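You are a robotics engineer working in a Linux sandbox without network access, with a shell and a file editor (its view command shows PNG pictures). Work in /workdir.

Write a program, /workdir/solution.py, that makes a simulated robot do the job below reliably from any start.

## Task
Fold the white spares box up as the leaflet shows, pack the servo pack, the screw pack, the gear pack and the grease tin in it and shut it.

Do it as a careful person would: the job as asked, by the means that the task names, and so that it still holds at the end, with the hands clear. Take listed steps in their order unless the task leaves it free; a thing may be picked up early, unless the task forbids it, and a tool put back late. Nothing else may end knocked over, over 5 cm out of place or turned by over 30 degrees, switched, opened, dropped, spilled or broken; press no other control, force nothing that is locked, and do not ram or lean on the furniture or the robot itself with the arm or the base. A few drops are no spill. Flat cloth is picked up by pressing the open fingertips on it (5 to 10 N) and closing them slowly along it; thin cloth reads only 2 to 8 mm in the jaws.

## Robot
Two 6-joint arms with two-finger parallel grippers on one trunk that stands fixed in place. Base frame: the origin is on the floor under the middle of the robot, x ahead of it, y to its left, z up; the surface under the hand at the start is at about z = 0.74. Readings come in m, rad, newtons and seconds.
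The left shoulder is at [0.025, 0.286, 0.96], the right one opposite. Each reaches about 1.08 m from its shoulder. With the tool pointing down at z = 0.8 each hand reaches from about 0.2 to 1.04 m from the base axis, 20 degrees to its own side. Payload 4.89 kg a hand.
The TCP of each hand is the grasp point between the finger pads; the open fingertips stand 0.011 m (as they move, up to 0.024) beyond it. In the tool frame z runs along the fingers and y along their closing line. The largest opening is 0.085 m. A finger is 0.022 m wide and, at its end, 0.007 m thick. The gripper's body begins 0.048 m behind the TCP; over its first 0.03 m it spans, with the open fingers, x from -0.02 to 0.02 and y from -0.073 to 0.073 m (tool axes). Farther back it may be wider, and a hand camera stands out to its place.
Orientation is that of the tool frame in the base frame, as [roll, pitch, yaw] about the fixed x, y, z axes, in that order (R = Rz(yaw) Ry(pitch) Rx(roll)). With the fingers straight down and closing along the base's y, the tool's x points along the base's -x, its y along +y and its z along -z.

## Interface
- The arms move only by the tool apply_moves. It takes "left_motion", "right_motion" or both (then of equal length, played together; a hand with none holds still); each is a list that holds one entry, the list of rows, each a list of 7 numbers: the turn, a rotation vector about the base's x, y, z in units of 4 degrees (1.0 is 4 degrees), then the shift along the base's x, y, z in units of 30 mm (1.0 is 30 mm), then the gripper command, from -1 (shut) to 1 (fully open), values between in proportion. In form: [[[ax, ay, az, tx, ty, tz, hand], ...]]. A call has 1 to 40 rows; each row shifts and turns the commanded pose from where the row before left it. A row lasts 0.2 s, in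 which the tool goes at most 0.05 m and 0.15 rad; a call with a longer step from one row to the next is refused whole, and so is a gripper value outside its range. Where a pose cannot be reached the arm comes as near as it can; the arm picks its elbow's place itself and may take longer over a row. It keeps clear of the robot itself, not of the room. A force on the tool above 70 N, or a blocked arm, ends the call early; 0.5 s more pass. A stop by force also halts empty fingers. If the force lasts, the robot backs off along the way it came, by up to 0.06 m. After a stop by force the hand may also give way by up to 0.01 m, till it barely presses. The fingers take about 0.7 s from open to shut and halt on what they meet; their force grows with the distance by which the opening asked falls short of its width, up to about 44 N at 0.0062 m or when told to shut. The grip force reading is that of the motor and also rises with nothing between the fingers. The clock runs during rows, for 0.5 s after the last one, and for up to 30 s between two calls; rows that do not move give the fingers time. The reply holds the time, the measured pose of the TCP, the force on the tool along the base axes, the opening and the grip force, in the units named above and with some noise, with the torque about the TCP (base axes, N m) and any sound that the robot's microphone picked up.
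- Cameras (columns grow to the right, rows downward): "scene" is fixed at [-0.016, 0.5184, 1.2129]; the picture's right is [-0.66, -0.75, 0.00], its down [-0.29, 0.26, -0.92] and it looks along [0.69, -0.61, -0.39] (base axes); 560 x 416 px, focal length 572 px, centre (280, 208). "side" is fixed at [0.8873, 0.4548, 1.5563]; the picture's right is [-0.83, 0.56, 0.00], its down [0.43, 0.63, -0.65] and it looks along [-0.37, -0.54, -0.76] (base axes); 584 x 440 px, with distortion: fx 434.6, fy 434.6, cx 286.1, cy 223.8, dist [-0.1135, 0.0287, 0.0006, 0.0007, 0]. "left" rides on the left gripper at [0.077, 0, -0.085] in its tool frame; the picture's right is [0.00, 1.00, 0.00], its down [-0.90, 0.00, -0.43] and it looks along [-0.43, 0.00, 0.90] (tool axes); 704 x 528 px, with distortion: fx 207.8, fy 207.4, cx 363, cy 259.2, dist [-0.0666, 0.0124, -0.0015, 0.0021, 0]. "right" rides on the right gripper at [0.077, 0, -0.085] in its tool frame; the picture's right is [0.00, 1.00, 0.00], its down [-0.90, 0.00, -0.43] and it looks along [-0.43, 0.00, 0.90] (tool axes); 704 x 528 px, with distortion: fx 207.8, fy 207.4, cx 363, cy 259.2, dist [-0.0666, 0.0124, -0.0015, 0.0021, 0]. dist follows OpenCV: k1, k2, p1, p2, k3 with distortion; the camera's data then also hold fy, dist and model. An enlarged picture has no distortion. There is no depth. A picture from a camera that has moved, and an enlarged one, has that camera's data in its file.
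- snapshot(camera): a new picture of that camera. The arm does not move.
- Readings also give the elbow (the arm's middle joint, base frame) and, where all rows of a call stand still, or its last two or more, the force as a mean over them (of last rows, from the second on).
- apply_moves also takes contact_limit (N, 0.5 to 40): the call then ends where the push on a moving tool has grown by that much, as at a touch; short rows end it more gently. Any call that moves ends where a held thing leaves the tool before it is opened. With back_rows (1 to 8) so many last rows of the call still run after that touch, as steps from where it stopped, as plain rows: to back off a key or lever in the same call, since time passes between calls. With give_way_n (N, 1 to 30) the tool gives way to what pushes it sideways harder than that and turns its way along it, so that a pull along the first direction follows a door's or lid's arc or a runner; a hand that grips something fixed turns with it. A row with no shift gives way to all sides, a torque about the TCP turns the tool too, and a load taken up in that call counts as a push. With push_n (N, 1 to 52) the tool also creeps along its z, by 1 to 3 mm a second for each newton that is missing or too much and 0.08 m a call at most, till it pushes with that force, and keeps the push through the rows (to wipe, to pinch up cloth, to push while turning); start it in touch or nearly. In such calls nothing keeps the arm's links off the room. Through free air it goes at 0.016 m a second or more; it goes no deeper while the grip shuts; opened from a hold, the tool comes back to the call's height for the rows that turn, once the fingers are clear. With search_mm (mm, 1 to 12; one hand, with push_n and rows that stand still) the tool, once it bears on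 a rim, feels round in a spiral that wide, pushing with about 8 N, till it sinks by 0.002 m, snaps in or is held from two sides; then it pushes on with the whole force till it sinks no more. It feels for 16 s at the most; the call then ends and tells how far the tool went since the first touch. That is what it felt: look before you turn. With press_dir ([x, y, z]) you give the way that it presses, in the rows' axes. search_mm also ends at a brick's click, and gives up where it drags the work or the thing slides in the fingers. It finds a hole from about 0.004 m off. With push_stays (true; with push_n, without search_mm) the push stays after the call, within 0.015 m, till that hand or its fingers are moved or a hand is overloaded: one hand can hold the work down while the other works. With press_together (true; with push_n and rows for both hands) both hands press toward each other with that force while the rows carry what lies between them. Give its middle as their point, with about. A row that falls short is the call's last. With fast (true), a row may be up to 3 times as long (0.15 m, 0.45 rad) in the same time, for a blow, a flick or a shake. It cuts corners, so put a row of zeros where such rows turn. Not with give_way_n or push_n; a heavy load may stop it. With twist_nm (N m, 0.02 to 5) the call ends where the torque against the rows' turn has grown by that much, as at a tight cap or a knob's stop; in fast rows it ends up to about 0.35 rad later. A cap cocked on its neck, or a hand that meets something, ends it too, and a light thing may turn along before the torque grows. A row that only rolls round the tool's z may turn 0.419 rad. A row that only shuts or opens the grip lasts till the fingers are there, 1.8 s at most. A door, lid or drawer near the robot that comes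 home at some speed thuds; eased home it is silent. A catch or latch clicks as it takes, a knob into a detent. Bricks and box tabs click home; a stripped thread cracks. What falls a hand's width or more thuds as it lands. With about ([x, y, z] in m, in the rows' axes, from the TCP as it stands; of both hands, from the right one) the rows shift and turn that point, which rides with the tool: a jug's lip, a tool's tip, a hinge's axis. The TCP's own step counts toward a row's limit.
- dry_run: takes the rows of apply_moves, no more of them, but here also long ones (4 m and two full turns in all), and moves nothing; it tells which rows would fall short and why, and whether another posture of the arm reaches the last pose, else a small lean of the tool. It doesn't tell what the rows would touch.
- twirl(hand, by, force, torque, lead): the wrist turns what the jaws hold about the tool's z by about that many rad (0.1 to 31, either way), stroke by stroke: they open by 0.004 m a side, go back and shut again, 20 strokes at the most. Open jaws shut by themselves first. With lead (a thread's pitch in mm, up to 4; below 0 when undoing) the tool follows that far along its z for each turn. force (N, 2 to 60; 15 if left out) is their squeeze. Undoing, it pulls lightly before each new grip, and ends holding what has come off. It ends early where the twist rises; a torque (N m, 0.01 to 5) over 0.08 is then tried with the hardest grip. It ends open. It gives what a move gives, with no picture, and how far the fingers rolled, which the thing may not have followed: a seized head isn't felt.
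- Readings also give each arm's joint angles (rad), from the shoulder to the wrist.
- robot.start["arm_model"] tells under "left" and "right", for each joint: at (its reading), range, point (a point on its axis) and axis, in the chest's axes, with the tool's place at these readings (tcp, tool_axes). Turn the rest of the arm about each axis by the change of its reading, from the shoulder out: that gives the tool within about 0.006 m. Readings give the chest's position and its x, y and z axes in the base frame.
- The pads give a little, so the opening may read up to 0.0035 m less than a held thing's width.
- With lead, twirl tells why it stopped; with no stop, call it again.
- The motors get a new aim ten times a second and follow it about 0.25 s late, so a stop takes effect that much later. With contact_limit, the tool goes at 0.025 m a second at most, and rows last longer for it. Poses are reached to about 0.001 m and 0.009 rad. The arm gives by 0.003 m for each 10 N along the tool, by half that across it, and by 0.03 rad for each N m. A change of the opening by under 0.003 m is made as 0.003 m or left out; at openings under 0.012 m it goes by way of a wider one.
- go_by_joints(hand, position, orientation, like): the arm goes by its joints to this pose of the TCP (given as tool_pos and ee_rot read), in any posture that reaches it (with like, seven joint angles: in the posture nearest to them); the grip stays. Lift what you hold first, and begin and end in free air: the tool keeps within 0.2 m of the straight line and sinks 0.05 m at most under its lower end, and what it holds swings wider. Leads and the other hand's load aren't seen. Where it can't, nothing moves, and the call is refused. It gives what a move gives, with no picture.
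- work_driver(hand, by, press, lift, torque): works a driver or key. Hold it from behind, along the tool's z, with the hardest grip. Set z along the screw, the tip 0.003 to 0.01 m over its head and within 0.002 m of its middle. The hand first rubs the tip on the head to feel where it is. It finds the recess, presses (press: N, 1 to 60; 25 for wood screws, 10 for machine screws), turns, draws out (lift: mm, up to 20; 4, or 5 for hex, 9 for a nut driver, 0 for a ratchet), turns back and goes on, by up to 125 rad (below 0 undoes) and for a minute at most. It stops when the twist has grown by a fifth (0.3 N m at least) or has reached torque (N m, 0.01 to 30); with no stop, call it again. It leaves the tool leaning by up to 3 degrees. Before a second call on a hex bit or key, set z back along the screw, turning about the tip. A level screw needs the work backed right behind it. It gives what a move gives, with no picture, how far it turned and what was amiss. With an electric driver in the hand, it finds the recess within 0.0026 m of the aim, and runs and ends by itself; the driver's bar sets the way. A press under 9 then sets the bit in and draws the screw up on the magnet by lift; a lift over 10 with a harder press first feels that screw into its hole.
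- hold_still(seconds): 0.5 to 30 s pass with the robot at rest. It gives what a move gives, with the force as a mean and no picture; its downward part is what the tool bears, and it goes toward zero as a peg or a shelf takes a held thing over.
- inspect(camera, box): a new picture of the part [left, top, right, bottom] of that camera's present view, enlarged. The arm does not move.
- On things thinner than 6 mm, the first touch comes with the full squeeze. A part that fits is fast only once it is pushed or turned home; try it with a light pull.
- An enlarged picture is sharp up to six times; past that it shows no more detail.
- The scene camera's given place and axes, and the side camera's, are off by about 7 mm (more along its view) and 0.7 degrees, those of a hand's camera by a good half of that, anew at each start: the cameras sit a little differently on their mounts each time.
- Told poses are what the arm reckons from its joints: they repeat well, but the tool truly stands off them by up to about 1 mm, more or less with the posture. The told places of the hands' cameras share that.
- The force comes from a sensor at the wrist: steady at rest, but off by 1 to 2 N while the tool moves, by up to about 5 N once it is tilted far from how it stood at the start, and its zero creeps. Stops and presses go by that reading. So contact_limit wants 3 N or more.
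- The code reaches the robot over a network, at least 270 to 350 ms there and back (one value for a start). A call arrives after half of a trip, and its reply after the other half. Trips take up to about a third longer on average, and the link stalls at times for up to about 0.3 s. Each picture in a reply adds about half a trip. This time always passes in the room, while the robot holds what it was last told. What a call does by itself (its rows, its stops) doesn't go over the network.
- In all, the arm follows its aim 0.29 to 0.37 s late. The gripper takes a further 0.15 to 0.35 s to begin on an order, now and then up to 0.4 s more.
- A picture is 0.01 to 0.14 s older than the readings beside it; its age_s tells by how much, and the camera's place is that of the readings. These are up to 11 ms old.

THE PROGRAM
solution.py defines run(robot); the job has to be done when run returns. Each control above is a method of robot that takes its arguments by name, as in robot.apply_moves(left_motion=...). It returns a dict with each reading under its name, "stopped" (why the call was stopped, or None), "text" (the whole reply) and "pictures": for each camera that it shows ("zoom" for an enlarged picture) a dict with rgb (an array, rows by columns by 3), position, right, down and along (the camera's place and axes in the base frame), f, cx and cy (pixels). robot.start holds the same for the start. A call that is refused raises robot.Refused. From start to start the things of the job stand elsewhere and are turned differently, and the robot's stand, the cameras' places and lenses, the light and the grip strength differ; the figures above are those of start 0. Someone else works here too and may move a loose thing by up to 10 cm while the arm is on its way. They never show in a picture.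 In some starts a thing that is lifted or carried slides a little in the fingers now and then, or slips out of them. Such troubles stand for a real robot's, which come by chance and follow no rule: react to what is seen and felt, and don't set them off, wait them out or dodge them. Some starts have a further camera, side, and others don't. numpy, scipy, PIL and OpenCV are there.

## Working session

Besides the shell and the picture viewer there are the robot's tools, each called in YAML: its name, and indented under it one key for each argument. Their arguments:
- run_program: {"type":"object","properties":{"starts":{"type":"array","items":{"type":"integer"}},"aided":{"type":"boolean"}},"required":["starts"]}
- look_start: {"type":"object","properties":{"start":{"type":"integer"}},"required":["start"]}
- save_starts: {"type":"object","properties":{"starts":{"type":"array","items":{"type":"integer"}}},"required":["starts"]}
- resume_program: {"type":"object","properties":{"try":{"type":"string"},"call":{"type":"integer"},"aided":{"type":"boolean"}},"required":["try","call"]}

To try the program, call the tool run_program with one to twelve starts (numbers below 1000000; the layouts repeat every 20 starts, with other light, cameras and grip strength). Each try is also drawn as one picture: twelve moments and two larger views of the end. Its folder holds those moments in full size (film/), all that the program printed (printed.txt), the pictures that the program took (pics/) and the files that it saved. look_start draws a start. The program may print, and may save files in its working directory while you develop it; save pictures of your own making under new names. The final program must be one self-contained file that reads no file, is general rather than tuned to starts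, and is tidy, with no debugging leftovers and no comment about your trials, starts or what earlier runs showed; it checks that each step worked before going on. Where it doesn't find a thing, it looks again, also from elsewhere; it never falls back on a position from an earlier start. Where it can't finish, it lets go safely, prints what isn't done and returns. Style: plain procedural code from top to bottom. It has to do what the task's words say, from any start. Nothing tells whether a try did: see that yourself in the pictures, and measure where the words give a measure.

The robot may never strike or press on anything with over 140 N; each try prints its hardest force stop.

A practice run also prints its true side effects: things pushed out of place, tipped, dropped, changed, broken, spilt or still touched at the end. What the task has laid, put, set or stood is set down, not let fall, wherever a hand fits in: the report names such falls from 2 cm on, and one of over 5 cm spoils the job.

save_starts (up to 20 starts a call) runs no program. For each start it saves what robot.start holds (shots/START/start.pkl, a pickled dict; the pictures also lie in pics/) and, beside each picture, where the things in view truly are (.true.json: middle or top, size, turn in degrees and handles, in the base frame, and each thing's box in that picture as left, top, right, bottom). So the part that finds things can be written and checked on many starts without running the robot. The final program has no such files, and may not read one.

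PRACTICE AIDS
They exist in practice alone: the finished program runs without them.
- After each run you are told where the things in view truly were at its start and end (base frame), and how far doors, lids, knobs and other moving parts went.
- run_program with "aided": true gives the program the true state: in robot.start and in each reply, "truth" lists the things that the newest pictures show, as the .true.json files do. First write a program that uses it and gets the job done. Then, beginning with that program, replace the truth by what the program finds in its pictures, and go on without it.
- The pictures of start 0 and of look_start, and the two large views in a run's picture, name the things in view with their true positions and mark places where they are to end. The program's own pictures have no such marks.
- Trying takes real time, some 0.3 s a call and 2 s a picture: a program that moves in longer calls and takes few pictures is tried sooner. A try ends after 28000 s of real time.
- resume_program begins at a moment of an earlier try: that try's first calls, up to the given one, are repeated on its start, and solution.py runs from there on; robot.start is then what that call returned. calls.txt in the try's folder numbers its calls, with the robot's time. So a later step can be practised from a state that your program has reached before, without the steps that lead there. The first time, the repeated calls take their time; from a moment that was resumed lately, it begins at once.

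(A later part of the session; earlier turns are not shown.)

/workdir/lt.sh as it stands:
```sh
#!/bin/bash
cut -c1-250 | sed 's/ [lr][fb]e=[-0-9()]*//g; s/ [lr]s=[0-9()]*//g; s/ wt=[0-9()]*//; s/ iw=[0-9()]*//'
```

```bash
cd /workdir && for d in runs/067*; do echo $d; sed -n '/stage 9 /,/stage 14 /p' $d/log.txt | grep -v "^bear\|clicks\|pinched" | ./lt.sh | sed 's/^#[0-9]* look \[[^]]*\]/ L/; s/ fw=[0-9()]*//; s/== stage \([0-9]*\).*/\n\1:/; s/  */ /g' | tr -d '\n' | sed 's/ L/\n L/g' | grep -o "^ L [0-9.]*\|fl=[-0-9]*\|tipped [0-9.]* \[[^]]*\]\|edge off [-0-9.]*\|flap=[-0-9()]*\|Trouble.*" | tr '\n' ' '; echo; grep -h confirm $d/log.txt | awk '{printf "%s ",$2}'; grep confirm $d/log.txt | tail -1; done
```

```text
runs/067_start40
 L 0.63 tipped 2.7 [-0.4 -0.4 -1.1]  L 0.87 fl=35 edge off -1.7  L 0.84 fl=36 edge off -0.4  L 0.82 fl=36 edge off -0.0  L 0.83 fl=36 flap=46(48) tipped 2.7 [-0.1 -0.5 0.4]  L 0.70 fl=2 flap=46(48) 
0.85 0.98 0.97 0.80 0.90 0.63 0.56 0.57 0.28   confirm 0.28 [3.8 2.  0.1]
runs/067_start42
 L 0.56 tipped 2.7 [-0.9 0.7 -0.3]  L 0.80 fl=34 edge off -0.7  L 0.78 fl=35 edge off -0.1  L 0.75 fl=35 edge off 0.0  L 0.77 fl=35 flap=44(49) tipped 2.7 [-0.2 0.8 0.9]  L 0.60 fl=1 flap=44(49) 
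0.89 0.98 0.97 0.85 0.88 0.88 0.65 0.66 0.27   confirm 0.27 [3.3 3.3 0. ]
runs/067_start43
 L 0.68 tipped 2.7 [-0.7 0.5 -1.9]  L 0.89 fl=35 edge off -0.2  L 0.82 fl=37 edge off -2.0  L 0.81 fl=37 edge off -0.5  L 0.80 fl=37 flap=45(49) tipped 2.7 [ 0.1 -0.3 -0.4]  L 0.70 fl=1 flap=45(49) 
1.00 0.98 0.98 0.84 0.91 0.73 0.56 0.64 0.34   confirm 0.34 [ 3.   2.2 -0.3]
runs/067_start44
 L 0.62 tipped 2.9 [-0.3 1. -0.7]  L 0.80 fl=35 edge off -1.5  L 0.86 fl=35 edge off -0.1  L 0.83 fl=35 edge off -0.6  L 0.75 fl=35 flap=47(48) tipped 2.9 [0.5 0.4 1.1]  L 0.61 fl=2 flap=47(48) 
0.91 0.93 0.93 0.81 0.85 0.56 0.60 0.56 0.20   confirm 0.20 [-4.7  2.6  0.1]
runs/067_start47
 L 0.64 tipped 2.8 [ 0.6 -0.4 -2.8]  L 0.89 fl=34 edge off -1.5  L 0.86 fl=35 edge off -0.4  L 0.83 fl=35 edge off 0.0  L 0.77 fl=35 flap=48(49) tipped 2.8 [-0.6 -0.1 5.8]  L 0.69 fl=1 flap=48(49) 
0.91 0.93 0.92 0.87 0.87 0.68 0.59 0.61 0.34   confirm 0.34 [2.9 1.1 0.3]
runs/067_start51
 L 0.62 tipped 2.7 [-0.4 -0.5 0.7]  L 0.86 fl=32 edge off -0.8  L 0.80 fl=33 edge off -0.8  L 0.75 fl=33 edge off -0.5  L 0.78 fl=33 flap=44(48) tipped 2.7 [-0.1 -0.8 -0.1]  L 0.62 fl=1 flap=44(48) 
0.96 0.98 0.98 0.78 0.90 0.90 0.57 0.64 0.38   confirm 0.38 [ 1.8  1.2 -0.5]
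runs/067_start52
 L 0.52 tipped 2.7 [-0.1 -1.2 1.1]  L 0.84 fl=34 edge off -0.6  L 0.85 fl=34 edge off -0.2  L 0.74 fl=34 edge off -1.0  L 0.79 fl=34 flap=48(47) tipped 2.7 [0.3 0.6 0.7]  L 0.58 fl=1 flap=48(47) 
0.90 0.97 0.96 0.70 0.90 0.63 0.58 0.58 0.32   confirm 0.32 [1.  1.7 0.1]
runs/067_start55
 L 0.48 tipped 2.9 [-1.3 -0.7 0.3]  L 0.76 fl=34 edge off -1.2  L 0.74 fl=35 edge off 0.2  L 0.71 fl=35 edge off -0.0  L 0.70 fl=35 flap=44(49) tipped 2.9 [-0.4 0.5 4.6]  L 0.51 fl=1 flap=44(49) 
0.91 0.96 0.96 0.63 0.89 0.68 0.56 0.62 0.30   confirm 0.30 [1.9 1.9 0.1]
runs/067_start57
 L 0.61 tipped 2.9 [-1.8 -0.9 0.4]  L 0.90 fl=33 edge off -1.5  L 0.85 fl=34 edge off -0.1  L 0.83 fl=34 edge off 0.0  L 0.83 fl=34 flap=48(48) tipped 2.9 [-0.1 0.4 0.8]  L 0.70 fl=1 flap=48(48) 
0.97 0.98 0.98 0.83 0.91 0.66 0.55 0.58 0.31   confirm 0.31 [2.3 2.  0.5]
runs/067_start58
 L 0.62 tipped 2.9 [-1.4 0.6 -0.3]  L 0.74 fl=35 edge off 0.2  L 0.78 fl=36 edge off -2.2  L 0.78 fl=36 edge off 0.2  L 0.78 fl=36 flap=48(49) tipped 2.9 [0.8 0.5 0.1]  L 0.66 fl=2 flap=48(49) 
0.95 0.93 0.90 0.82 0.83 0.63 0.55 0.65 0.28   confirm 0.28 [ 4.2  2.9 -0.4]
```

```bash
cd /workdir && ls && wc -l src/*.py && cat build.py && cat src/h_run.py && cat src/g_shut.py
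```

```text
__pycache__
build.py
chk.py
dev
final_v1.py
layouts.pkl
lg.sh
lt.sh
m.png
m_left.png
m_scene.png
mk.sh
mo.py
mont.py
peek.py
pics
rect.py
res.npy
runs
sh.sh
shots
solution.py
src
src_v1
start0
sub.py
t.py
t2.py
t3.py
t4.py
t5.py
top.py
vt.py
  116 src/a_model.py
  189 src/b_arms.py
  284 src/c_vision.py
  147 src/d_look.py
  252 src/e_things.py
  447 src/f_fold.py
  141 src/g_shut.py
   68 src/h_run.py
   81 src/z_debug.py
 1725 total
#!/usr/bin/env python3
# build.py [final] [state=RUN:STAGE] [stop=N] [extra=file] [snap=0]
import sys,glob,base64,zlib,py_compile
o=dict(a.split('=') if '=' in a else (a,1) for a in sys.argv[1:])
fs=sorted(glob.glob('/workdir/src/[a-y]_*.py')); s=''.join(open(f).read() for f in fs)
if 'final' in o:
    s=''.join(l for l in s.splitlines(True) if not l.rstrip().endswith('#D'))
else:
    if 'stop' in o: s+='\nSTOP=%s\n'%o['stop']
    if 'snap' in o: s+='\nSNAP=%s\n'%o['snap']
    if 'state' in o:
        r,k=o['state'].split(':'); f=glob.glob('/workdir/runs/%s*/**/state_%02d_*.pkl'%(r,int(k)),recursive=True); assert len(f)==1,f; print(f[0])
        s+='\nSTATE=%r\n'%base64.b64encode(zlib.compress(open(f[0],'rb').read()))
    s+=open('/workdir/src/z_debug.py').read()
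    if 'extra' in o: s+=open(o['extra']).read()
open('/workdir/solution.py','w').write(s); py_compile.compile('/workdir/solution.py',doraise=True); print(s.count('\n'),'lines')


# ---------------------------------------------------------------- the job

def let_go():
    """Set down what is carried, open the jaws a little and lift both hands clear."""
    settle(*HANDS)
    hand, S["carrying"], S["bearing"] = S["carrying"], None, {}
    if hand:
        move({hand: raised(S["aim"][hand], 25 - S["aim"][hand][0][2])}, step=5, contact_limit=8)
    move({hand: [asking(S["aim"][hand], min(85, opening(hand) + 10))] * 3 for hand in HANDS})
    lifts = {hand: max(0.0, S["clear"] + 35 - S["aim"][hand][0][2]) for hand in HANDS}
    play(steps_through({hand: [raised(S["aim"][hand], lifts[hand])] for hand in HANDS}, 15))


def carefully(step, *arguments):
    """Do a step; if it is upset, lift the hands, look again and begin it anew."""
    if dbg_stage(step, *arguments): return  #D
    S["unmoved"] = False
    for _ in range(4):
        try:
            return step(*arguments)
        except Upset as trouble:
            print("Trouble: %s." % trouble)
            before = S["box"]
            let_go()
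            look_again()
            S["unmoved"] = abs(S["box"] - before).max() < 3
    raise Failed("a step was upset again and again")


def run(robot):
    S.update(robot=robot, reading=robot.start, box=np.zeros(3), folds=dict.fromkeys(PANELS, 0.0), things={}, bearing={},
             mounts={camera: np.zeros(7) for camera in HANDS + ("scene",)}, clicks=0, carrying=None, clear=115.0)
    if "left_tool_pos" not in robot.start: S["reading"] = robot.hold_still(seconds=0.5)  #D
    S["aim"] = {hand: (*measured(hand), opening(hand)) for hand in HANDS}
    to_do = ["fold the box", *("pack the " + name for name in THINGS), "shut the lid"]
    try:
        dbg_resume()  #D
        survey()
        carefully(raise_first_side)
        carefully(slide_blank)
        carefully(raise_second_side)
        carefully(set_sides)
        for s in (1, -1):
            carefully(fold_ears, s)
        carefully(square_sides)
        carefully(fold_front)
        carefully(secure_roll)
        carefully(fold_back_wall)
        for s in (1, -1):
            carefully(fold_wing, s)
        carefully(fold_flap)
        carefully(tip_box, False)
        to_do.pop(0)
        for name in THINGS:
            carefully(pack, name)
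            to_do.pop(0)
        carefully(shut_lid)
        dbg_state("end")  #D
        print("The box is folded, packed and shut.")
    except (Failed, robot.Refused) as trouble:
        print("Not done: %s (%s)." % (", ".join(to_do), trouble))
        dbg_state("failed")  #D
        try:
            let_go()
        except (Failed, robot.Refused) as trouble:
            print("The hands could not be lifted clear: %s." % trouble)


# ---------------------------------------------------------------- shutting

def rising(angle):
    """The direction in the box's middle plane that rises at an angle from its Y."""
    return np.array([0, *cs(angle)])


def on_cover(wall, lid, distance, flap=0.0, down_flap=0.0):
    """A point of the lid's outer face, or of its flap's, and the outward normal there."""
    normal = rising(wall + lid + flap - 90)
    point = [0, 61.5, 1.5] + 51.5 * rising(wall) + distance * rising(wall + lid) + down_flap * rising(wall + lid + flap)
    return point + 1.5 * normal, normal


def behind(y, z, lean, toward=90):
    """The right fingertips' front edge at a point of the box's middle plane, the wrist leaning back."""
    return tip((0, y, z), tool(0, lean, toward), edge=(0, 7))


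def before(y, z, lean):
    """The left fingertips' far edge at a point of the box's middle plane, the wrist leaning forward."""
    return tip((0, y, z), tool(-90, lean), edge=(-11, 0))


def at_corner(wall, off=0.0):
    """The right fingers against the corner between lid and flap."""
    (_, y, z), _ = on_cover(wall, 0, 114)
    lap, lean = np.interp(wall, [38, 76], [22, 12]), np.interp(wall, [38, 76], [15, 29])
    return behind(y - lap * cs(lean)[1] + off, z - lap * cs(lean)[0], lean)


def at_lid(wall, lid, distance, lean, off):
    point, normal = on_cover(wall, lid, distance)
    return behind(*(point + off * normal)[1:], lean)


def at_flap(lid, flap, off=0.0):
    point, normal = on_cover(90, lid, 113, flap, 27)
    lean = np.interp(90 + lid + flap, [190, 265], [2, 8])
    return tip(point + off * normal, tool_along([-0.1, -np.tan(np.radians(lean)), 1], -90), edge=(-11, 0))


def swing_lid_over():
    """The right hand brings back wall and lid up and over, the left keeps the box from sliding."""
    wall, lid = int(S["folds"]["back wall"]) - 2, int(S["folds"]["lid"])
    (_, y, z), _ = on_cover(wall, lid, 114)
    if lid < 15:
        start, path = at_corner(wall, 22), [at_corner(angle) for angle in range(wall, 77, 4)]
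        path += [at_lid(76, 0, distance, np.interp(distance, [45, 100], [38, 31]), -1) for distance in range(100, 44, -11)]
        wall, lid = 76, 0
    else:
        # A lid that has sprung open again stands high enough to be pushed on its face.
        start, path = at_lid(wall, lid, 45, 38, 15), []
    travel({"left": before(-85, 115, 35), "right": behind(y + 32, z + 65, 0)}, z + 65)
    S["clear"] = 215.0
    confirm_box(*HANDS)
    move({"left": before(-75, 49, 35), "right": start})
    settle(*HANDS)
    move({"left": before(-62.5, 46, 36)}, step=5)
    path += [at_lid(angle, lid, 45, 38, -2) for angle in range(wall, 91, 2)]
    move({"right": path + [at_lid(90, angle, 45, np.interp(angle, [0, 60], [38, 25]), -2.5) for angle in range(min(lid, 57), 58, 3)]})
    dbg_state("57")  #D


def lid_seen_at(angle):
    """Whether the left hand's camera sees the lid near that angle, the back wall being upright."""
    box, folds = S["box"], S["folds"]
    S["folds"] = {**folds, "back wall": 88, "lid": angle}
    pictures = take("left")
    search_fold(pictures, "lid", 0, 90)
    seen, lid = fit_box(pictures, ["lid", "flap"]), S["folds"]["lid"]
    dbg("  cover %.2f" % seen, S["box"] - box, lid)  #D
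    S["box"], S["folds"] = box, folds
    return seen > 0.25 and abs(lid - angle) < 14


def tuck_flap():
    """The left hand bends the flap in and leads it down behind the front wall."""
    move({"left": [before(-75, 46, 36), before(-130, 60, 30), before(-130, 150, 10), at_flap(55, 48, 30)]})
    settle("left")
    if not lid_seen_at(59):
        raise Upset("the lid has not come over")
    move({"left": [at_flap(55, 48, 10), at_flap(56, 50), at_flap(58, 56), at_flap(60, 62), at_flap(62, 70)]}, step=5)
    move({"right": [at_lid(90, 57, 45, 25, 12), behind(75, 75, 30), behind(72, 46, 30), behind(61, 46, 30)]}, step=10)
    dbg_state("behind")  #D
    move({"left": [at_flap(62 + (flap - 70) / 17, flap, -2 * (flap - 70) / 33) for flap in range(70, 104, 3)]})
    dbg_state("flap")  #D
    move({"left": [at_flap(lid, 103 - (lid - 64) / 3, -2) for lid in range(64, 77)]})
    move({"left": raised(S["aim"]["left"], -4)}, step=2)
    dbg("  in", force("left")); dbg_state("in")  #D


def take_over_lid():
    """The right hand holds the lid down from above while the left comes away."""
    move({"right": [behind(70, 46, 30), behind(70, 80, 30), behind(8, 90, 28, 70)]}, step=10)
    move({"right": behind(8, 72, 28, 70)}, step=3)
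    dbg_state("held")  #D
    away = turn(UP, S["box"][2])
    move({"left": [shifted(S["aim"]["left"], away @ [0, y, z]) for y, z in ((0, 5), (-4, 8), (-20, 12), (-30, 50))]}, step=3)
    move({"right": behind(8, 61, 28, 70)}, step=2)
    dbg("  58", force("right")); dbg_state("58")  #D
    move({"right": behind(30, 130, 28, 70)}, step=10)


def press_lid(height):
    """Press the lid's front edge down, flush with the walls."""
    make_way("right")
    travel({"left": before(-44, 100, 0)}, 100)
    move({"left": before(-44, height, 0)}, step=3)
    dbg("  flush", force("left")); dbg_state("flush")  #D


def is_shut():
    """Whether the outline of the shut box is seen, and no card stands out beyond it."""
    box, folds = S["box"], S["folds"]
    S["folds"] = {**dict.fromkeys(PANELS, 90.0), "floor": 0, "back wall": 88, "lid": 92}
    rest(*HANDS)
    pictures = take(*HANDS)
    seen, beyond = fit_box(pictures), []
    for picture in pictures:
        covered = filled(project_all(picture, card_faces(S["box"], S["folds"])), picture["card"].shape)
        away = cv2.distanceTransform(1 - covered, cv2.DIST_L2, 5)
        beyond.append(np.mean(picture["card"][(away > 6) & (away < 16) & over_table(picture)] > 0.4))
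    dbg_look(seen, False); dbg("  beyond", 100 * np.array(beyond))  #D
    S["box"], S["folds"] = box, folds
    return seen > 0.28 and max(beyond) < 0.05


def shut_lid():
    for height in (54, 53, 52):
        if S["folds"]["lid"] < 70:
            swing_lid_over()
            tuck_flap()
            take_over_lid()
        press_lid(height)
        if is_shut():
            return
        look_again()
    raise Failed("the lid does not stay shut")
```

```bash
cd /workdir && cat src/d_look.py && cat src/f_fold.py
```

```text
# ---------------------------------------------------------------- looking

def rest(*hands):
    """Lift the hands to where their cameras see the whole box."""
    unbear(*hands)
    x, y, _ = S["box"]
    travel({hand: viewing(min(x + 20, 600), np.clip(y, -100, 140) - 135 * SIDE[hand], 275) for hand in hands})


def look(expected=None):
    """Measure the box's place, and the folds given with their expected, least and greatest angle."""
    expected = expected or {}
    box, folds = S["box"], {**S["folds"], **{name: angles[0] for name, angles in expected.items()}}
    rest(*HANDS)
    for again in (False, True):
        pictures = overview(min(box[0], 580), box[1]) if again else take(*HANDS)
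        for radius in (0, 250):
            S["box"], S["folds"] = box, dict(folds)
            if radius:
                search_box(pictures, box[2] + np.arange(-92, 93, 4), radius)
            fit_box(pictures)
            for name, (_, low, high) in expected.items():
                search_fold(pictures, name, low, high)
            seen = fit_box(pictures, list(expected))
            dbg_look(seen, radius)  #D
            if seen > 0.45:
                follow_things(pictures, box)
                return
    S["box"], S["folds"] = box, folds
    raise Failed("the box is not seen where it should be")


def look_again():
    """Look after a mishap. Once the back wall is creased, the empty box may lie tipped back,
    and the lid of the packed one may stand at any angle."""
    if S["folds"]["back wall"] < 20:
        look()
    elif any(floor_under(place) for place in S["things"].values()):
        look({"back wall": (50, 20, 90), "lid": (25, 0, 90)})
    else:
        look({"floor": (S["folds"]["floor"], 0, 45), "back wall": (33, 0, 60)})


def follow_things(pictures, box_before):
    """Things in the box have gone along with it; those on the table may have been moved by someone."""
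    for name, place in S["things"].items():
        x, y, _ = to_box([*place[:2], 0], box_before)
        if floor_under(place, box_before):
            S["things"][name] = np.array([*to_table((x, y, 0))[:2], place[2] + S["box"][2] - box_before[2]])
        else:
            score, found = match_thing(name, pictures, place, 130, 0.0)
            if score > 0.3 and np.hypot(*(found - place)[:2]) > 12:
                dbg("  MOVED", name, place, found, score)  #D
                S["things"][name] = found


def floor_under(place, box=None):
    """The height of what a thing lies on: the table, or the floor of the box once its walls stand."""
    x, y, _ = to_box([*place[:2], 0], box)
    return 3.0 if abs(x) < 80 and abs(y) < 60 and S["folds"]["front wall"] > 45 else 0.0


def confirm_box(*cameras):
    """Make sure that the box has stayed where it was seen."""
    if S["unmoved"]:
        return
    before = S["box"]
    seen = fit_box(take(*cameras))
    shift, S["box"] = S["box"] - before, before
    dbg("  confirm %.2f" % seen, shift)  #D
    if seen < 0.2 or np.hypot(*shift[:2]) > 6 or abs(shift[2]) > 4:
        raise Upset("the box seems to have been moved")


def overview(x=500, y=0):
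    """Pictures of the whole table from high above it and from the fixed camera."""
    unbear(*HANDS)
    goals = {}
    for hand in HANDS:
        position, axes, _ = viewing(x, y - 190 * SIDE[hand], 500)
        goals[hand] = (position, turn(level(90), 8) @ axes, 0.0)
    travel(goals, 250)
    return take("left", "right", "scene")


def calibrate(pictures):
    """Find how the cameras sit on their mounts, from the blank as seen from several sides."""
    x, y, _ = S["work"]
    travel({hand: viewing(x + 60, y - 75 * SIDE[hand], 270, 100 * SIDE[hand]) for hand in HANDS})
    pictures = pictures + take(*HANDS)
    travel({hand: viewing(x, y - 150 * SIDE[hand], 240, -140 * SIDE[hand]) for hand in HANDS})
    pictures += take(*HANDS)
    for _ in range(2):
        seen = fit_box(pictures, [name for name in PANELS if S["folds"][name] != 0], calibrate=True)
    dbg_look(seen, False); dbg("mounts", *(S["mounts"][c] for c in HANDS))  #D
    if seen < 0.5:
        raise Failed("the blank's outline is not seen clearly")


def find_things(names, pictures):
    """Note where these things lie; those that are not seen are looked for from other places."""
    for view in ((500, 0), (580, 90), (440, -90), None):
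        for name in names:
            S["things"][name] = find_thing(name, pictures, (650, 50), 500)
        names = [name for name in names if S["things"][name] is None]
        if not names:
            return
        if view:
            pictures = overview(*view)
    raise Failed("not found: " + ", ".join(names))


def far_room(points):
    """Least distance of points from the table's sides where the leaflet or the next table may be."""
    return room(points)[..., S["table"][0][:, 0] > -0.3].min()


def working_place():
    """Where the blank lies best for both arms, its lid away from the robot and clear of the leaflet."""
    places = [(x, y, -90.0) for x in range(470, 600, 3) for y in range(-80, 120, 5)]
    places.sort(key=lambda p: np.hypot(p[0] - 528, (p[1] - 40) / 2))
    for place in places:
        floor = to_table([(x, y, 0) for x in (-100, 100) for y in (-85, 85)], place)
        hands = to_table([(x, y, 0) for x, y in ((-240, 183), (-60, 315), (60, 315), (240, 183))], place)
        if room(floor).min() >= 0 and far_room(hands) >= 0 and far_room(to_table((0, 49, 0), place)) >= 245:
            return np.array(place)
    return None


def survey():
    """Find the blank, the table and the things, and choose the place to work at."""
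    if "STATE" in globals(): return  #D
    for view in ((500, 0), (580, 90), (440, -90)):
        pictures = overview(*view)
        S["box"] = np.array([600.0, 50.0, 0.0])
        search_box(pictures, range(-180, 180, 4), 500)
        if fit_box(pictures, calibrate=True) > 0.5:
            find_table(pictures)
            S["work"] = working_place()
            if S["work"] is not None:
                calibrate(pictures)
                find_things(list(THINGS), pictures)
                dbg("work", S["work"], S["table"][1]); dbg_things()  #D
                return
    raise Failed("the flat blank, or room to fold it, is not found")


# ---------------------------------------------------------------- folding

def outward(s):
    return 90 - 90 * s


def press(hand, point, axes, edge=(11, 0), depth=11):
    """Hold the card down on the table with the shut fingertips."""
    height = 3 if edge[0] else 6
    travel({hand: tip((*point, 110), axes, edge=edge)})
    confirm_box(OTHER[hand])
    lower(hand, tip((*point, height + 4), axes, edge=edge))
    if bear(hand, tip((*point, height), axes, edge=edge), depth) < 10:
        raise Upset("the card is not felt under the hand")


def clear_around():
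    clear_zones(work_zones(S["box"]), -4)


def at_edge(crease, out, distance, height, facing=1):
    """The upright fingers' flat side at a distance from a crease; facing -1 has the camera inward."""
    return tip(np.array([*crease, height]) + distance * level(out), tool(out if facing > 0 else out - 180), edge=(-11 * facing, 0))


def lift_edge(hand, crease, out, length, top, bite, facing=1, least_bite=None):
    """Raise a flat panel: the fingers push lightly on its cut edge and take it up by friction."""
    travel({hand: at_edge(crease, out, length + 7, 90, facing)})
    lower(hand, at_edge(crease, out, length + 7, 8, facing))
    settle(hand)
    free, way = force(hand), turn(UP, S["box"][2]) @ level(out)
    overhangs = room(to_table(np.array([*crease, 0]) + length * level(out))).min() < 0
    for low in (-4.0 if overhangs else -1.5, 0.8):
        move({hand: [at_edge(crease, out, length + 6, low, facing)] + [at_edge(crease, out, length - 4, low, facing)] * 2}, step=3)
        short = (measured(hand)[0] - at_edge(crease, out, length, low, facing)[0]) @ way
        dbg("  edge off %.1f felt %.1f" % (short, (force(hand) - free) @ way))  #D
        if short < 1.5 or low > 0:
            break
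        # The fingers have met the table's edge before the card's.
        move({hand: [at_edge(crease, out, length + 10, z, facing) for z in (low, 3)]}, step=3)
    if (force(hand) - free) @ way > 2.5:
        move({hand: [at_edge(crease, out, short + length * cs(a)[0] - np.interp(a, [4, 20], [bite, least_bite or bite]),
                             low + (length + 1) * cs(a)[1], facing) for a in range(0, top + 1, 4)]})
    dbg("  end %.1f" % ((force(hand) - free) @ way))  #D
    if (force(hand) - free) @ way > 2.5:
        return True
    move({hand: shifted(S["aim"][hand], 8 * way)}, step=4)
    return False


def against(crease, out, length, angle, reach, facing=1, lean=0.0):
    """The fingers pushing a raised panel to an angle: on its edge up to upright, then on its face."""
    c, s = cs(angle)
    if angle <= 90:
        return at_edge(crease, out, length * c + 1.5 * s, min(reach - 3, max(3, length * s - 10)), facing)
    point = np.array([*crease, 1.5 + reach * s - 1.5 * c]) + (reach * c + 1.5 * s) * level(out)
    return tip(point, tool(out if facing > 0 else out - 180, lean), edge=(-11 * facing, 0))


def fold_panel(hand, name, crease, out, length, top, bite, facing=1):
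    """Lift a panel, get behind it and push it over to an angle, so that its crease keeps some of it."""
    reach = 35 if length > 50 else 31
    if S["folds"][name] < 12:
        if not lift_edge(hand, crease, out, length, 52, bite, facing):
            return
    else:
        travel({hand: at_edge(crease, out, length + 17, 90, facing)})
    path = [at_edge(crease, out, length + 17, z, facing) for z in (40, 6)]
    angles = [*range(15, top, 6), *[top] * 6, *range(top, 80, -15)]
    path += [against(crease, out, length, a, reach, facing, np.clip(min((a - 110) / 2, 178 - a), 0, 10)) for a in angles]
    move({hand: path + [at_edge(crease, out, length, z, facing) for z in (55, 100)]})


def side_hands(sides):
    """The side to lift, the hand for it, and where and how the other hand holds the floor down."""
    options = []
    for s in sides:
        for hand in HANDS:
            lifts = [at_edge((81.5 * s, 0), outward(s), d, z) for d, z in ((68, 0), (58, 90), (-12, 35))]
            for twist in (0, 30, -30, 60, -60, 90, -90):
                way = outward(-s) + twist
                point, axes = (-42 * s, 30 * cs(way)[1]), tool(way, 25)
                holds = [tip((*point, z), axes, edge=(11, 0)) for z in (0, 110)]
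                uncrossed = SIDE[hand] * (holds[0][0] - 242 * holds[0][1][:, 2] - lifts[2][0])[1]
                options.append((min(ease(hand, lifts), ease(OTHER[hand], holds), uncrossed - 60, 40) - 0.1 * abs(twist), s, hand, point, axes))
    return max(options, key=lambda option: option[0])[1:]


def raise_side(sides):
    """Stand one of these sides up."""
    for bite in (4, 4.5, 5.5, 3.5):
        s = side_hands(sides)[0]
        clear_zones(slide_zones() + [block(130 * s, 178 * s, -20, 20, S["box"])], -4)
        s, hand, point, axes = side_hands([s])
        press(OTHER[hand], point, axes)
        fold_panel(hand, ("side", s), (81.5 * s, 0), outward(s), 51.3, 110, bite)
        look({("side", s): (60, 0, 90)})
        if S["folds"]["side", s] > 45:
            return
        sides = [s]
    raise Failed("a side could not be raised")


def higher_side():
    return max(HAND, key=lambda s: S["folds"]["side", s])


def raise_first_side():
    look()
    clear_zones(slide_zones(), 8)
    raise_side(list(HAND))


def raise_second_side():
    calibrate(take(*HANDS))
    rest(*HANDS)
    raise_side([-higher_side()])


def slide_path(start, goal):
    """Places of the blank on its way: first its middle is brought over, then it is turned about that."""
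    a, b = to_table((0, 49, 0), start), to_table((0, 49, 0), goal)
    spin = wrap(goal[2] - start[2])
    stations = [(a + (b - a) * k, start[2]) for k in np.linspace(0, 1, 2 + int(np.linalg.norm(b - a) / 12))]
    stations += [(b, start[2] + spin * k) for k in np.linspace(0, 1, 2 + int(abs(spin) / 4))]
    return [np.array([*(middle - 49 * level(yaw + 90))[:2], yaw]) for middle, yaw in stations]


def slide_zones():
    return [hull(outline(place)) for place in slide_path(S["box"], S["work"])] + work_zones(S["work"])


def off_place():
    return np.hypot(*(S["box"] - S["work"])[:2]) > 9 or abs(wrap(S["box"][2] - S["work"][2])) > 4


def slide_blank():
    """Take the blank by its raised side and slide it to the working place."""
    s = higher_side()
    for _ in range(5):
        if not off_place():
            return
        clear_zones(slide_zones(), -4)
        c, sn = cs(S["folds"]["side", s])
        middle = s * (81.5 + (24.5 * c / sn + 51.3 * c) / 2)
        path = [place for place in slide_path(S["box"], S["work"]) if abs(place[2] - S["box"][2]) < 92]
        options = [(hand, camera) for hand in HANDS for camera in (90, -90)]
        margins = [ease(hand, [tip((middle, 0, z), tool(camera), frame=place) for place in path for z in (26, 110)])
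                   for hand, camera in options]
        hand, camera = options[np.argmax(margins)]
        make_way(OTHER[hand])
        travel({hand: tip((middle, 0, 100), tool(camera), 50)})
        lower(hand, tip((middle, 0, 26), tool(camera), 50))
        move({hand: [tip((middle, 0, z), tool(camera), gap) for gap, z in ((35, 26), (20, 26), (0, 26), (0, 27), (0, 29), (0, 29))]})
        dbg("  pinched", opening(hand), force(hand))  #D
        move({hand: [tip((middle, 0, 29), tool(camera), frame=place) for place in path]}, carrying=True)
        position, axes, _ = S["aim"][hand]
        yaw = wrap(np.degrees(np.arctan2(axes[1, 0], axes[0, 0])) - camera)
        S["box"] = np.array([*(position - middle * level(yaw))[:2], yaw])
        move({hand: [tip((middle, 0, z), tool(camera), gap) for gap, z in ((12, 28), (20, 27), (35, 27), (50, 27), (50, 27), (50, 100))]})
        look({("side", s): (60, 30, 90)})
    if off_place():
        raise Failed("the blank could not be slid to the working place")


def at_side(s, angle, lean, off=1.5):
    c, sn = cs(angle)
    return tip((s * (81.5 + 38 * c + off * sn), 0, 1.5 + 38 * sn - off * c), tool(outward(s), lean), edge=(-11, 0))


def push_sides(top, lean, wait=0):
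    """Push both sides in together, each hand balancing the other."""
    first = min(S["folds"]["side", s] for s in HAND) - 8
    travel({hand: raised(at_side(s, first, lean, 12), 70) for s, hand in HAND.items()})
    angles = [*np.arange(first, top, 5), *[top] * 4]
    move({hand: [at_side(s, first, lean, 12)] + [at_side(s, a, lean) for a in angles] for s, hand in HAND.items()})
    if wait:
        S["reading"] = S["robot"].hold_still(seconds=wait)
    move({hand: [at_side(s, a, lean) for a in np.arange(top, 68, -8)] + [raised(at_side(s, 68, lean, 4), z) for z in (0, 70)]
          for s, hand in HAND.items()})


def set_sides():
    """Crease both sides far past upright, so that they stay upright."""
    for top in (158, 163, 167):
        clear_around()
        push_sides(top, 20, 15)
        look({**{("side", s): (85, 50, 100) for s in HAND}, **{("ear", s, e): (-20, -35, 5) for s in HAND for e in (-1, 1)}})
        if min(S["folds"]["side", s] for s in HAND) > 81:
            return
    raise Failed("the sides do not stay up")


def square_sides():
    """Folding the ears draws the sides out a little; push them upright again."""
    for top in (93, 105, 120):
        push_sides(top, 10)
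        look({("side", s): (90, 70, 100) for s in HAND})
        if min(S["folds"]["side", s] for s in HAND) > 87:
            return
    raise Failed("the sides do not stand upright")


def at_ear(s, e, angle, off=1.5):
    """The fingertips behind an ear that is folded to an angle, near its lower edge."""
    up = np.array([s * cs(88)[0], 0, cs(88)[1]])
    inward, along = np.array([-s * cs(88)[1], 0, cs(88)[0]]), np.array([0, e, 0.0])
    c, sn = cs(angle)
    normal = sn * along - c * inward
    point = [s * 81.5, e * 58.8, 1.5] + 12 * up + 40 * (c * along + sn * inward) + off * normal
    return touching(point, normal, tool_along(up * cs(16)[0] + normal * cs(16)[1], outward(s)))


def fold_ears(s):
    """Fold in both ears of a side."""
    hand, ends = HAND[s], [1, -1]
    for top in (155, 160, 165):
        clear_around()
        press(OTHER[hand], (-40 * s, 0), tool(outward(-s), 25))
        for e in ends:
            travel({hand: raised(at_ear(s, e, -24, 14), 70)}, 85)
            angles = [*range(-20, top, 5), *[top] * 6, *range(top, 80, -15)]
            move({hand: [at_ear(s, e, -24, 12)] + [at_ear(s, e, a) for a in angles] + [raised(at_ear(s, e, 76, 6), z) for z in (0, 70)]})
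        look({**{("ear", s, e): (84, -20, 100) for e in ends}, ("side", s): (87, 70, 100)})
        ends = [e for e in ends if S["folds"]["ear", s, e] < 65]
        if not ends:
            return
    raise Failed("an ear does not stay in")


def astride(outer, height, gap, x=0, s=1, ask=None):
    """The jaws across the front wall, the outer finger's pad at Y = outer."""
    return tip((x, outer + gap / 2, height), tool(outward(s)), gap, ask=ask)


def on_front_arc(angle):
    """The jaws holding the inner wall upright over the front wall at an angle."""
    (c, s), (ct, st) = cs(angle), cs(60 + angle / 3)
    return astride(-61.5 - 51.5 * c - 6 * ct, 27.8 + 51.5 * s + 6 * st - min(4, angle / 8), 0)


def raise_front(bite):
    """Lift the inner wall, take it in the jaws and stand the front wall up by it."""
    lift_edge("right", (0, -116), -90, 51.7, 64, bite, least_bite=bite - 1.5)
    if S["aim"]["right"][0][2] > 50:
        move({"right": tip((0, -185, 55), tool(-90))})
    travel({"right": astride(-185, 75, 70)}, 75)
    move({"right": astride(-172, 8, 70)})
    move({"right": [astride(-160, 12, 70), astride(-145, 25, 70), astride(-130, 32, 60), astride(-117.5, 33, 40)]}, step=6)
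    move({"right": [astride(-117.5, 33, gap) for gap in (32, 24, 16, 10, 4)] + [astride(-116, 33, 0)] * 3})
    dbg("  pinched", opening("right")); dbg_state("pinched")  #D
    held = opening("right") > 0.8
    if held:
        move({"right": [on_front_arc(a) for a in [*range(0, 91, 5), *[90] * 5, 70, 55]]})
    wide = asking(S["aim"]["right"], 42)
    move({"right": [wide, wide, raised(wide, 55)]}, step=10)
    return held


def over_top(angle):
    """The right fingertips on the inner wall, turned inward by an angle from upright."""
    c, s = cs(angle)
    normal = np.array([0, -c, s])
    return touching([48, -58.5 + 40 * s, 54 + 40 * c] + 1.5 * normal, normal, tool(0, 12))


def roll_inner_wall():
    """Push the inner wall over the ears and down, and squeeze it against the front wall."""
    travel({"right": tip((48, -150, 120), tool(0, 12))}, 120)
    move({"right": tip((48, -150, 75), tool(0, 12))})
    move({"right": [tip((48, -90, 78), tool(0, 12))] + [over_top(a) for a in range(30, 141, 5)]}, step=6)
    dbg_state("over")  #D
    unbear("left")
    travel({"left": astride(-85, 110, 72, -35, -1)}, 110)
    move({"left": [astride(-85, 110, 72, -35, -1), astride(-85, 22, 72, -35, -1)]})
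    move({"left": [astride(-63.5, 22, 54, -35, -1), astride(-63.5, 9, 54, -35, -1)]}, step=3)
    move({"left": [astride(-63.3, 9, gap, -35, -1) for gap in range(51, 26, -3) for _ in range(2)]})
    dbg_state("27")  #D


def on_roll(height, gap, lean=0.0):
    """The left jaws across the roll, the outer fingertip on the front wall; a lean lifts the inner one."""
    return tip((-10, -63.5, height), tool(180, lean, -90), gap, edge=(0, -gap / 2))


def roll_again():
    """For a roll that has sprung open: one finger pushes the front wall upright, the other draws the inner wall down."""
    press("right", (38, 15), tool(0, 25), depth=17)
    arc = [astride(-63.5 - 53 * cs(a)[0], 53 * cs(a)[1] - 11, min(85, 130 - 0.7 * a), -10, -1) for a in range(30, 91, 6)]
    travel({"left": raised(arc[0], 70)})
    lower("left", arc[0])
    move({"left": arc})
    dbg_state("upright")  #D
    move({"left": [on_roll(42, gap, 16) for gap in (67, 67, 61, 55, 48, 48)]})
    dbg_state("48")  #D
    move({"left": [on_roll(*pose) for pose in ((42, 46, 8), (38, 42, 0), (29, 36, 0), (22, 30, 0), (9, 27, 0))]}, step=3)
    dbg_state("27")  #D
    unbear("right")


def press_roll(grip, x, lean, depth):
    """While the left jaws hold the roll shut, press on its top and ease them, so that the tabs drop in their slots."""
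    move({"right": [tip((x, -58, 63), tool(0, lean))] * 2})
    settle("right")
    bear("right", tip((x, -58, 57), tool(0, lean)), depth)
    for gap in (0, 11):
        move({"left": [asking(grip, gap)] * 5})
    dbg("  clicks", S["clicks"]); dbg_state("click")  #D
    unbear("right")


def click_tabs(held_at, pressed_at, lean):
    """Squeeze the roll shut and press it until both tabs click."""
    grip = astride(-63, 10, 9, held_at, -1, ask=0)
    travel({"right": tip((pressed_at, -58, 100), tool(0, lean))}, 100)
    move({"left": [astride(-63.2, 9, gap, held_at, -1) for gap in (23, 19, 15)]})
    for shift, depth in ((0, 14), (-8, 17), (5, 17), (-4, 20), (0, 20)):
        move({"left": [grip] * 4})
        dbg("  squeezed", opening("left")); dbg_state("squeezed")  #D
        if opening("left") > 25:
            break
        press_roll(grip, pressed_at + shift, lean, depth)
        if S["clicks"] >= 2:
            break
    move({"left": [asking(grip, 85)] * 5})


def secure_roll(expected=None):
    """See that the front roll holds by itself, and close it again if it does not."""
    S["folds"].update({"wall top": 83, "inner wall": 97, ("ear", -1, -1): 90, ("ear", 1, -1): 90})
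    for tries_left in (3, 2, 1, 0):
        look({**(expected or {}), "front wall": (90, 40, 90)})
        if S["folds"]["front wall"] < 78:
            S["clicks"] = 0
        if S["clicks"] >= 2:
            return
        if tries_left:
            roll_again()
            click_tabs(-10, 58, 22)
    raise Failed("the tabs of the front wall do not hold")


def fold_front():
    """Front wall up, wall top over, inner wall down until its tabs click."""
    S["clicks"] = 0
    for bite in (3, 4, 5, 4, None):
        if bite is None:
            raise Failed("the front wall could not be raised")
        clear_around()
        press("left", (-20, -5), tool(180, 25, 90), edge=(0, 0), depth=16)
        if raise_front(bite):
            break
        look()
    dbg_state("front up")  #D
    roll_inner_wall()
    click_tabs(-35, 45, 10)


def rocked(pose, angle, draw):
    """A pose carried along as the box is tipped back about its rear crease and drawn forward."""
    swing, pivot = turn(level(S["box"][2]), -angle), to_table((0, 61.5, 1.5))
    return pivot + swing @ (pose[0] - pivot) + turn(UP, S["box"][2]) @ [0, -draw, 0.5 * min(angle, 1)], swing @ pose[1], pose[2]


def fold_back_wall():
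    """Crease the back wall by tipping the box onto it, the lid lying on the table."""
    for _ in range(3):
        tip_box(back=False)
        clear_around()
        make_way("right")
        travel({"left": astride(-73.5, 100, 30, -10, -1)})
        lower("left", astride(-73.5, 12, 30, -10, -1))
        grip = astride(-63, 12, 9, -10, -1, ask=0)
        move({"left": [grip] * 4})
        S["folds"]["back wall"], S["clear"] = 33.0, 165.0
        if 6 < opening("left") < 13:
            # While the crease gives, the box is pushed back: the table's drag then helps the jaws.
            there = [rocked(grip, a, np.interp(a, [0, 16, 60, 88], [0, 115, 80, 120])) for a in [*range(0, 89, 4), *[88] * 8]]
            move({"left": there + [rocked(grip, a, 120 * a / 88) for a in range(84, -1, -4)]}, carrying=True)
            move({"left": grip}, step=10)
            travel({"right": tip((55, -58, 100), tool(0, 22))})
            press_roll(grip, 55, 22, 15)
        move({"left": [asking(S["aim"]["left"], 85)] * 5})
        secure_roll({"back wall": (33, 0, 60), "lid": (5, 0, 10)})
        if S["folds"]["back wall"] > 30:
            return
    raise Failed("the back wall could not be creased")


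def tip_box(back):
    """Take the box by its left side and tip it back till the lid lies on the table, or stand it on its floor."""
    for tries_left in (3, 2, 1, 0):
        if (S["folds"]["floor"] > 15) == back:
            S["folds"]["floor"] = S["folds"]["back wall"] if back else 0.0
            return
        if not tries_left:
            raise Failed("the box does not stay " + ("tipped back" if back else "on its floor"))
        clear_around()
        make_way("right")
        first, last = (0, S["folds"]["back wall"]) if back else (S["folds"]["back wall"], 0)
        above, wide, shut = (tip((-81.5, -10, z), tool(-90), gap) for z, gap in ((90, 36), (36, 36), (36, 0)))
        travel({"left": rocked(above, first, 0)})
        lower("left", rocked(wide, first, 0))
        move({"left": [rocked(shut, first, 0)] * 4})
        dbg("  pinched", opening("left"), force("left"))  #D
        move({"left": [rocked(shut, angle, 0) for angle in np.linspace(first, last, 12)]}, carrying=True)
        dbg("  tipped", opening("left"), force("left")); dbg_state("tipped")  #D
        move({"left": [rocked(pose, last, 0) for pose in (wide, wide, wide, wide, above)]}, step=15)
        dbg_state("let go")  #D
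        look({"floor": (last, 0, 45), "lid": (5, 0, 10)})


def look_at_lid(name, expected):
    """Let the lid up slowly, so that the box stays tipped back, and measure one of the lid's folds."""
    unbear(*HANDS, height=15, step=2)
    look({"floor": (S["folds"]["floor"], 0, 45), name: expected})
    if S["folds"]["floor"] < 15:
        S["folds"][name] = expected[0]
        tip_box(back=True)
        look({name: expected})
    return S["folds"][name]


def fold_wing(s):
    """Crease a wing of the lid so that it stands a little past upright."""
    for bite in (4, 4.5, 5.5, 3.5):
        tip_box(back=True)
        clear_around()
        press(HAND[-s], (-20 * s, 180), tool(outward(-s), 25))
        fold_panel(HAND[s], ("wing", s), (76.6 * s, 183), outward(s), 43.7, 174, bite)
        if look_at_lid(("wing", s), (95, 0, 110)) > 86:
            return
    raise Failed("a wing of the lid does not stay up")


def fold_flap():
    """Crease the flap of the lid."""
    for bite in (4, 4.5, 5.5, 3.5):
        tip_box(back=True)
        clear_around()
        press("left", (-35, 170), tool(180, 25))
        fold_panel("right", "flap", (30, 226.3), 90, 42.3, 100, bite, facing=-1)
        if look_at_lid("flap", (48, 0, 80)) > 38:
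            return
    raise Failed("the flap of the lid could not be creased")
```

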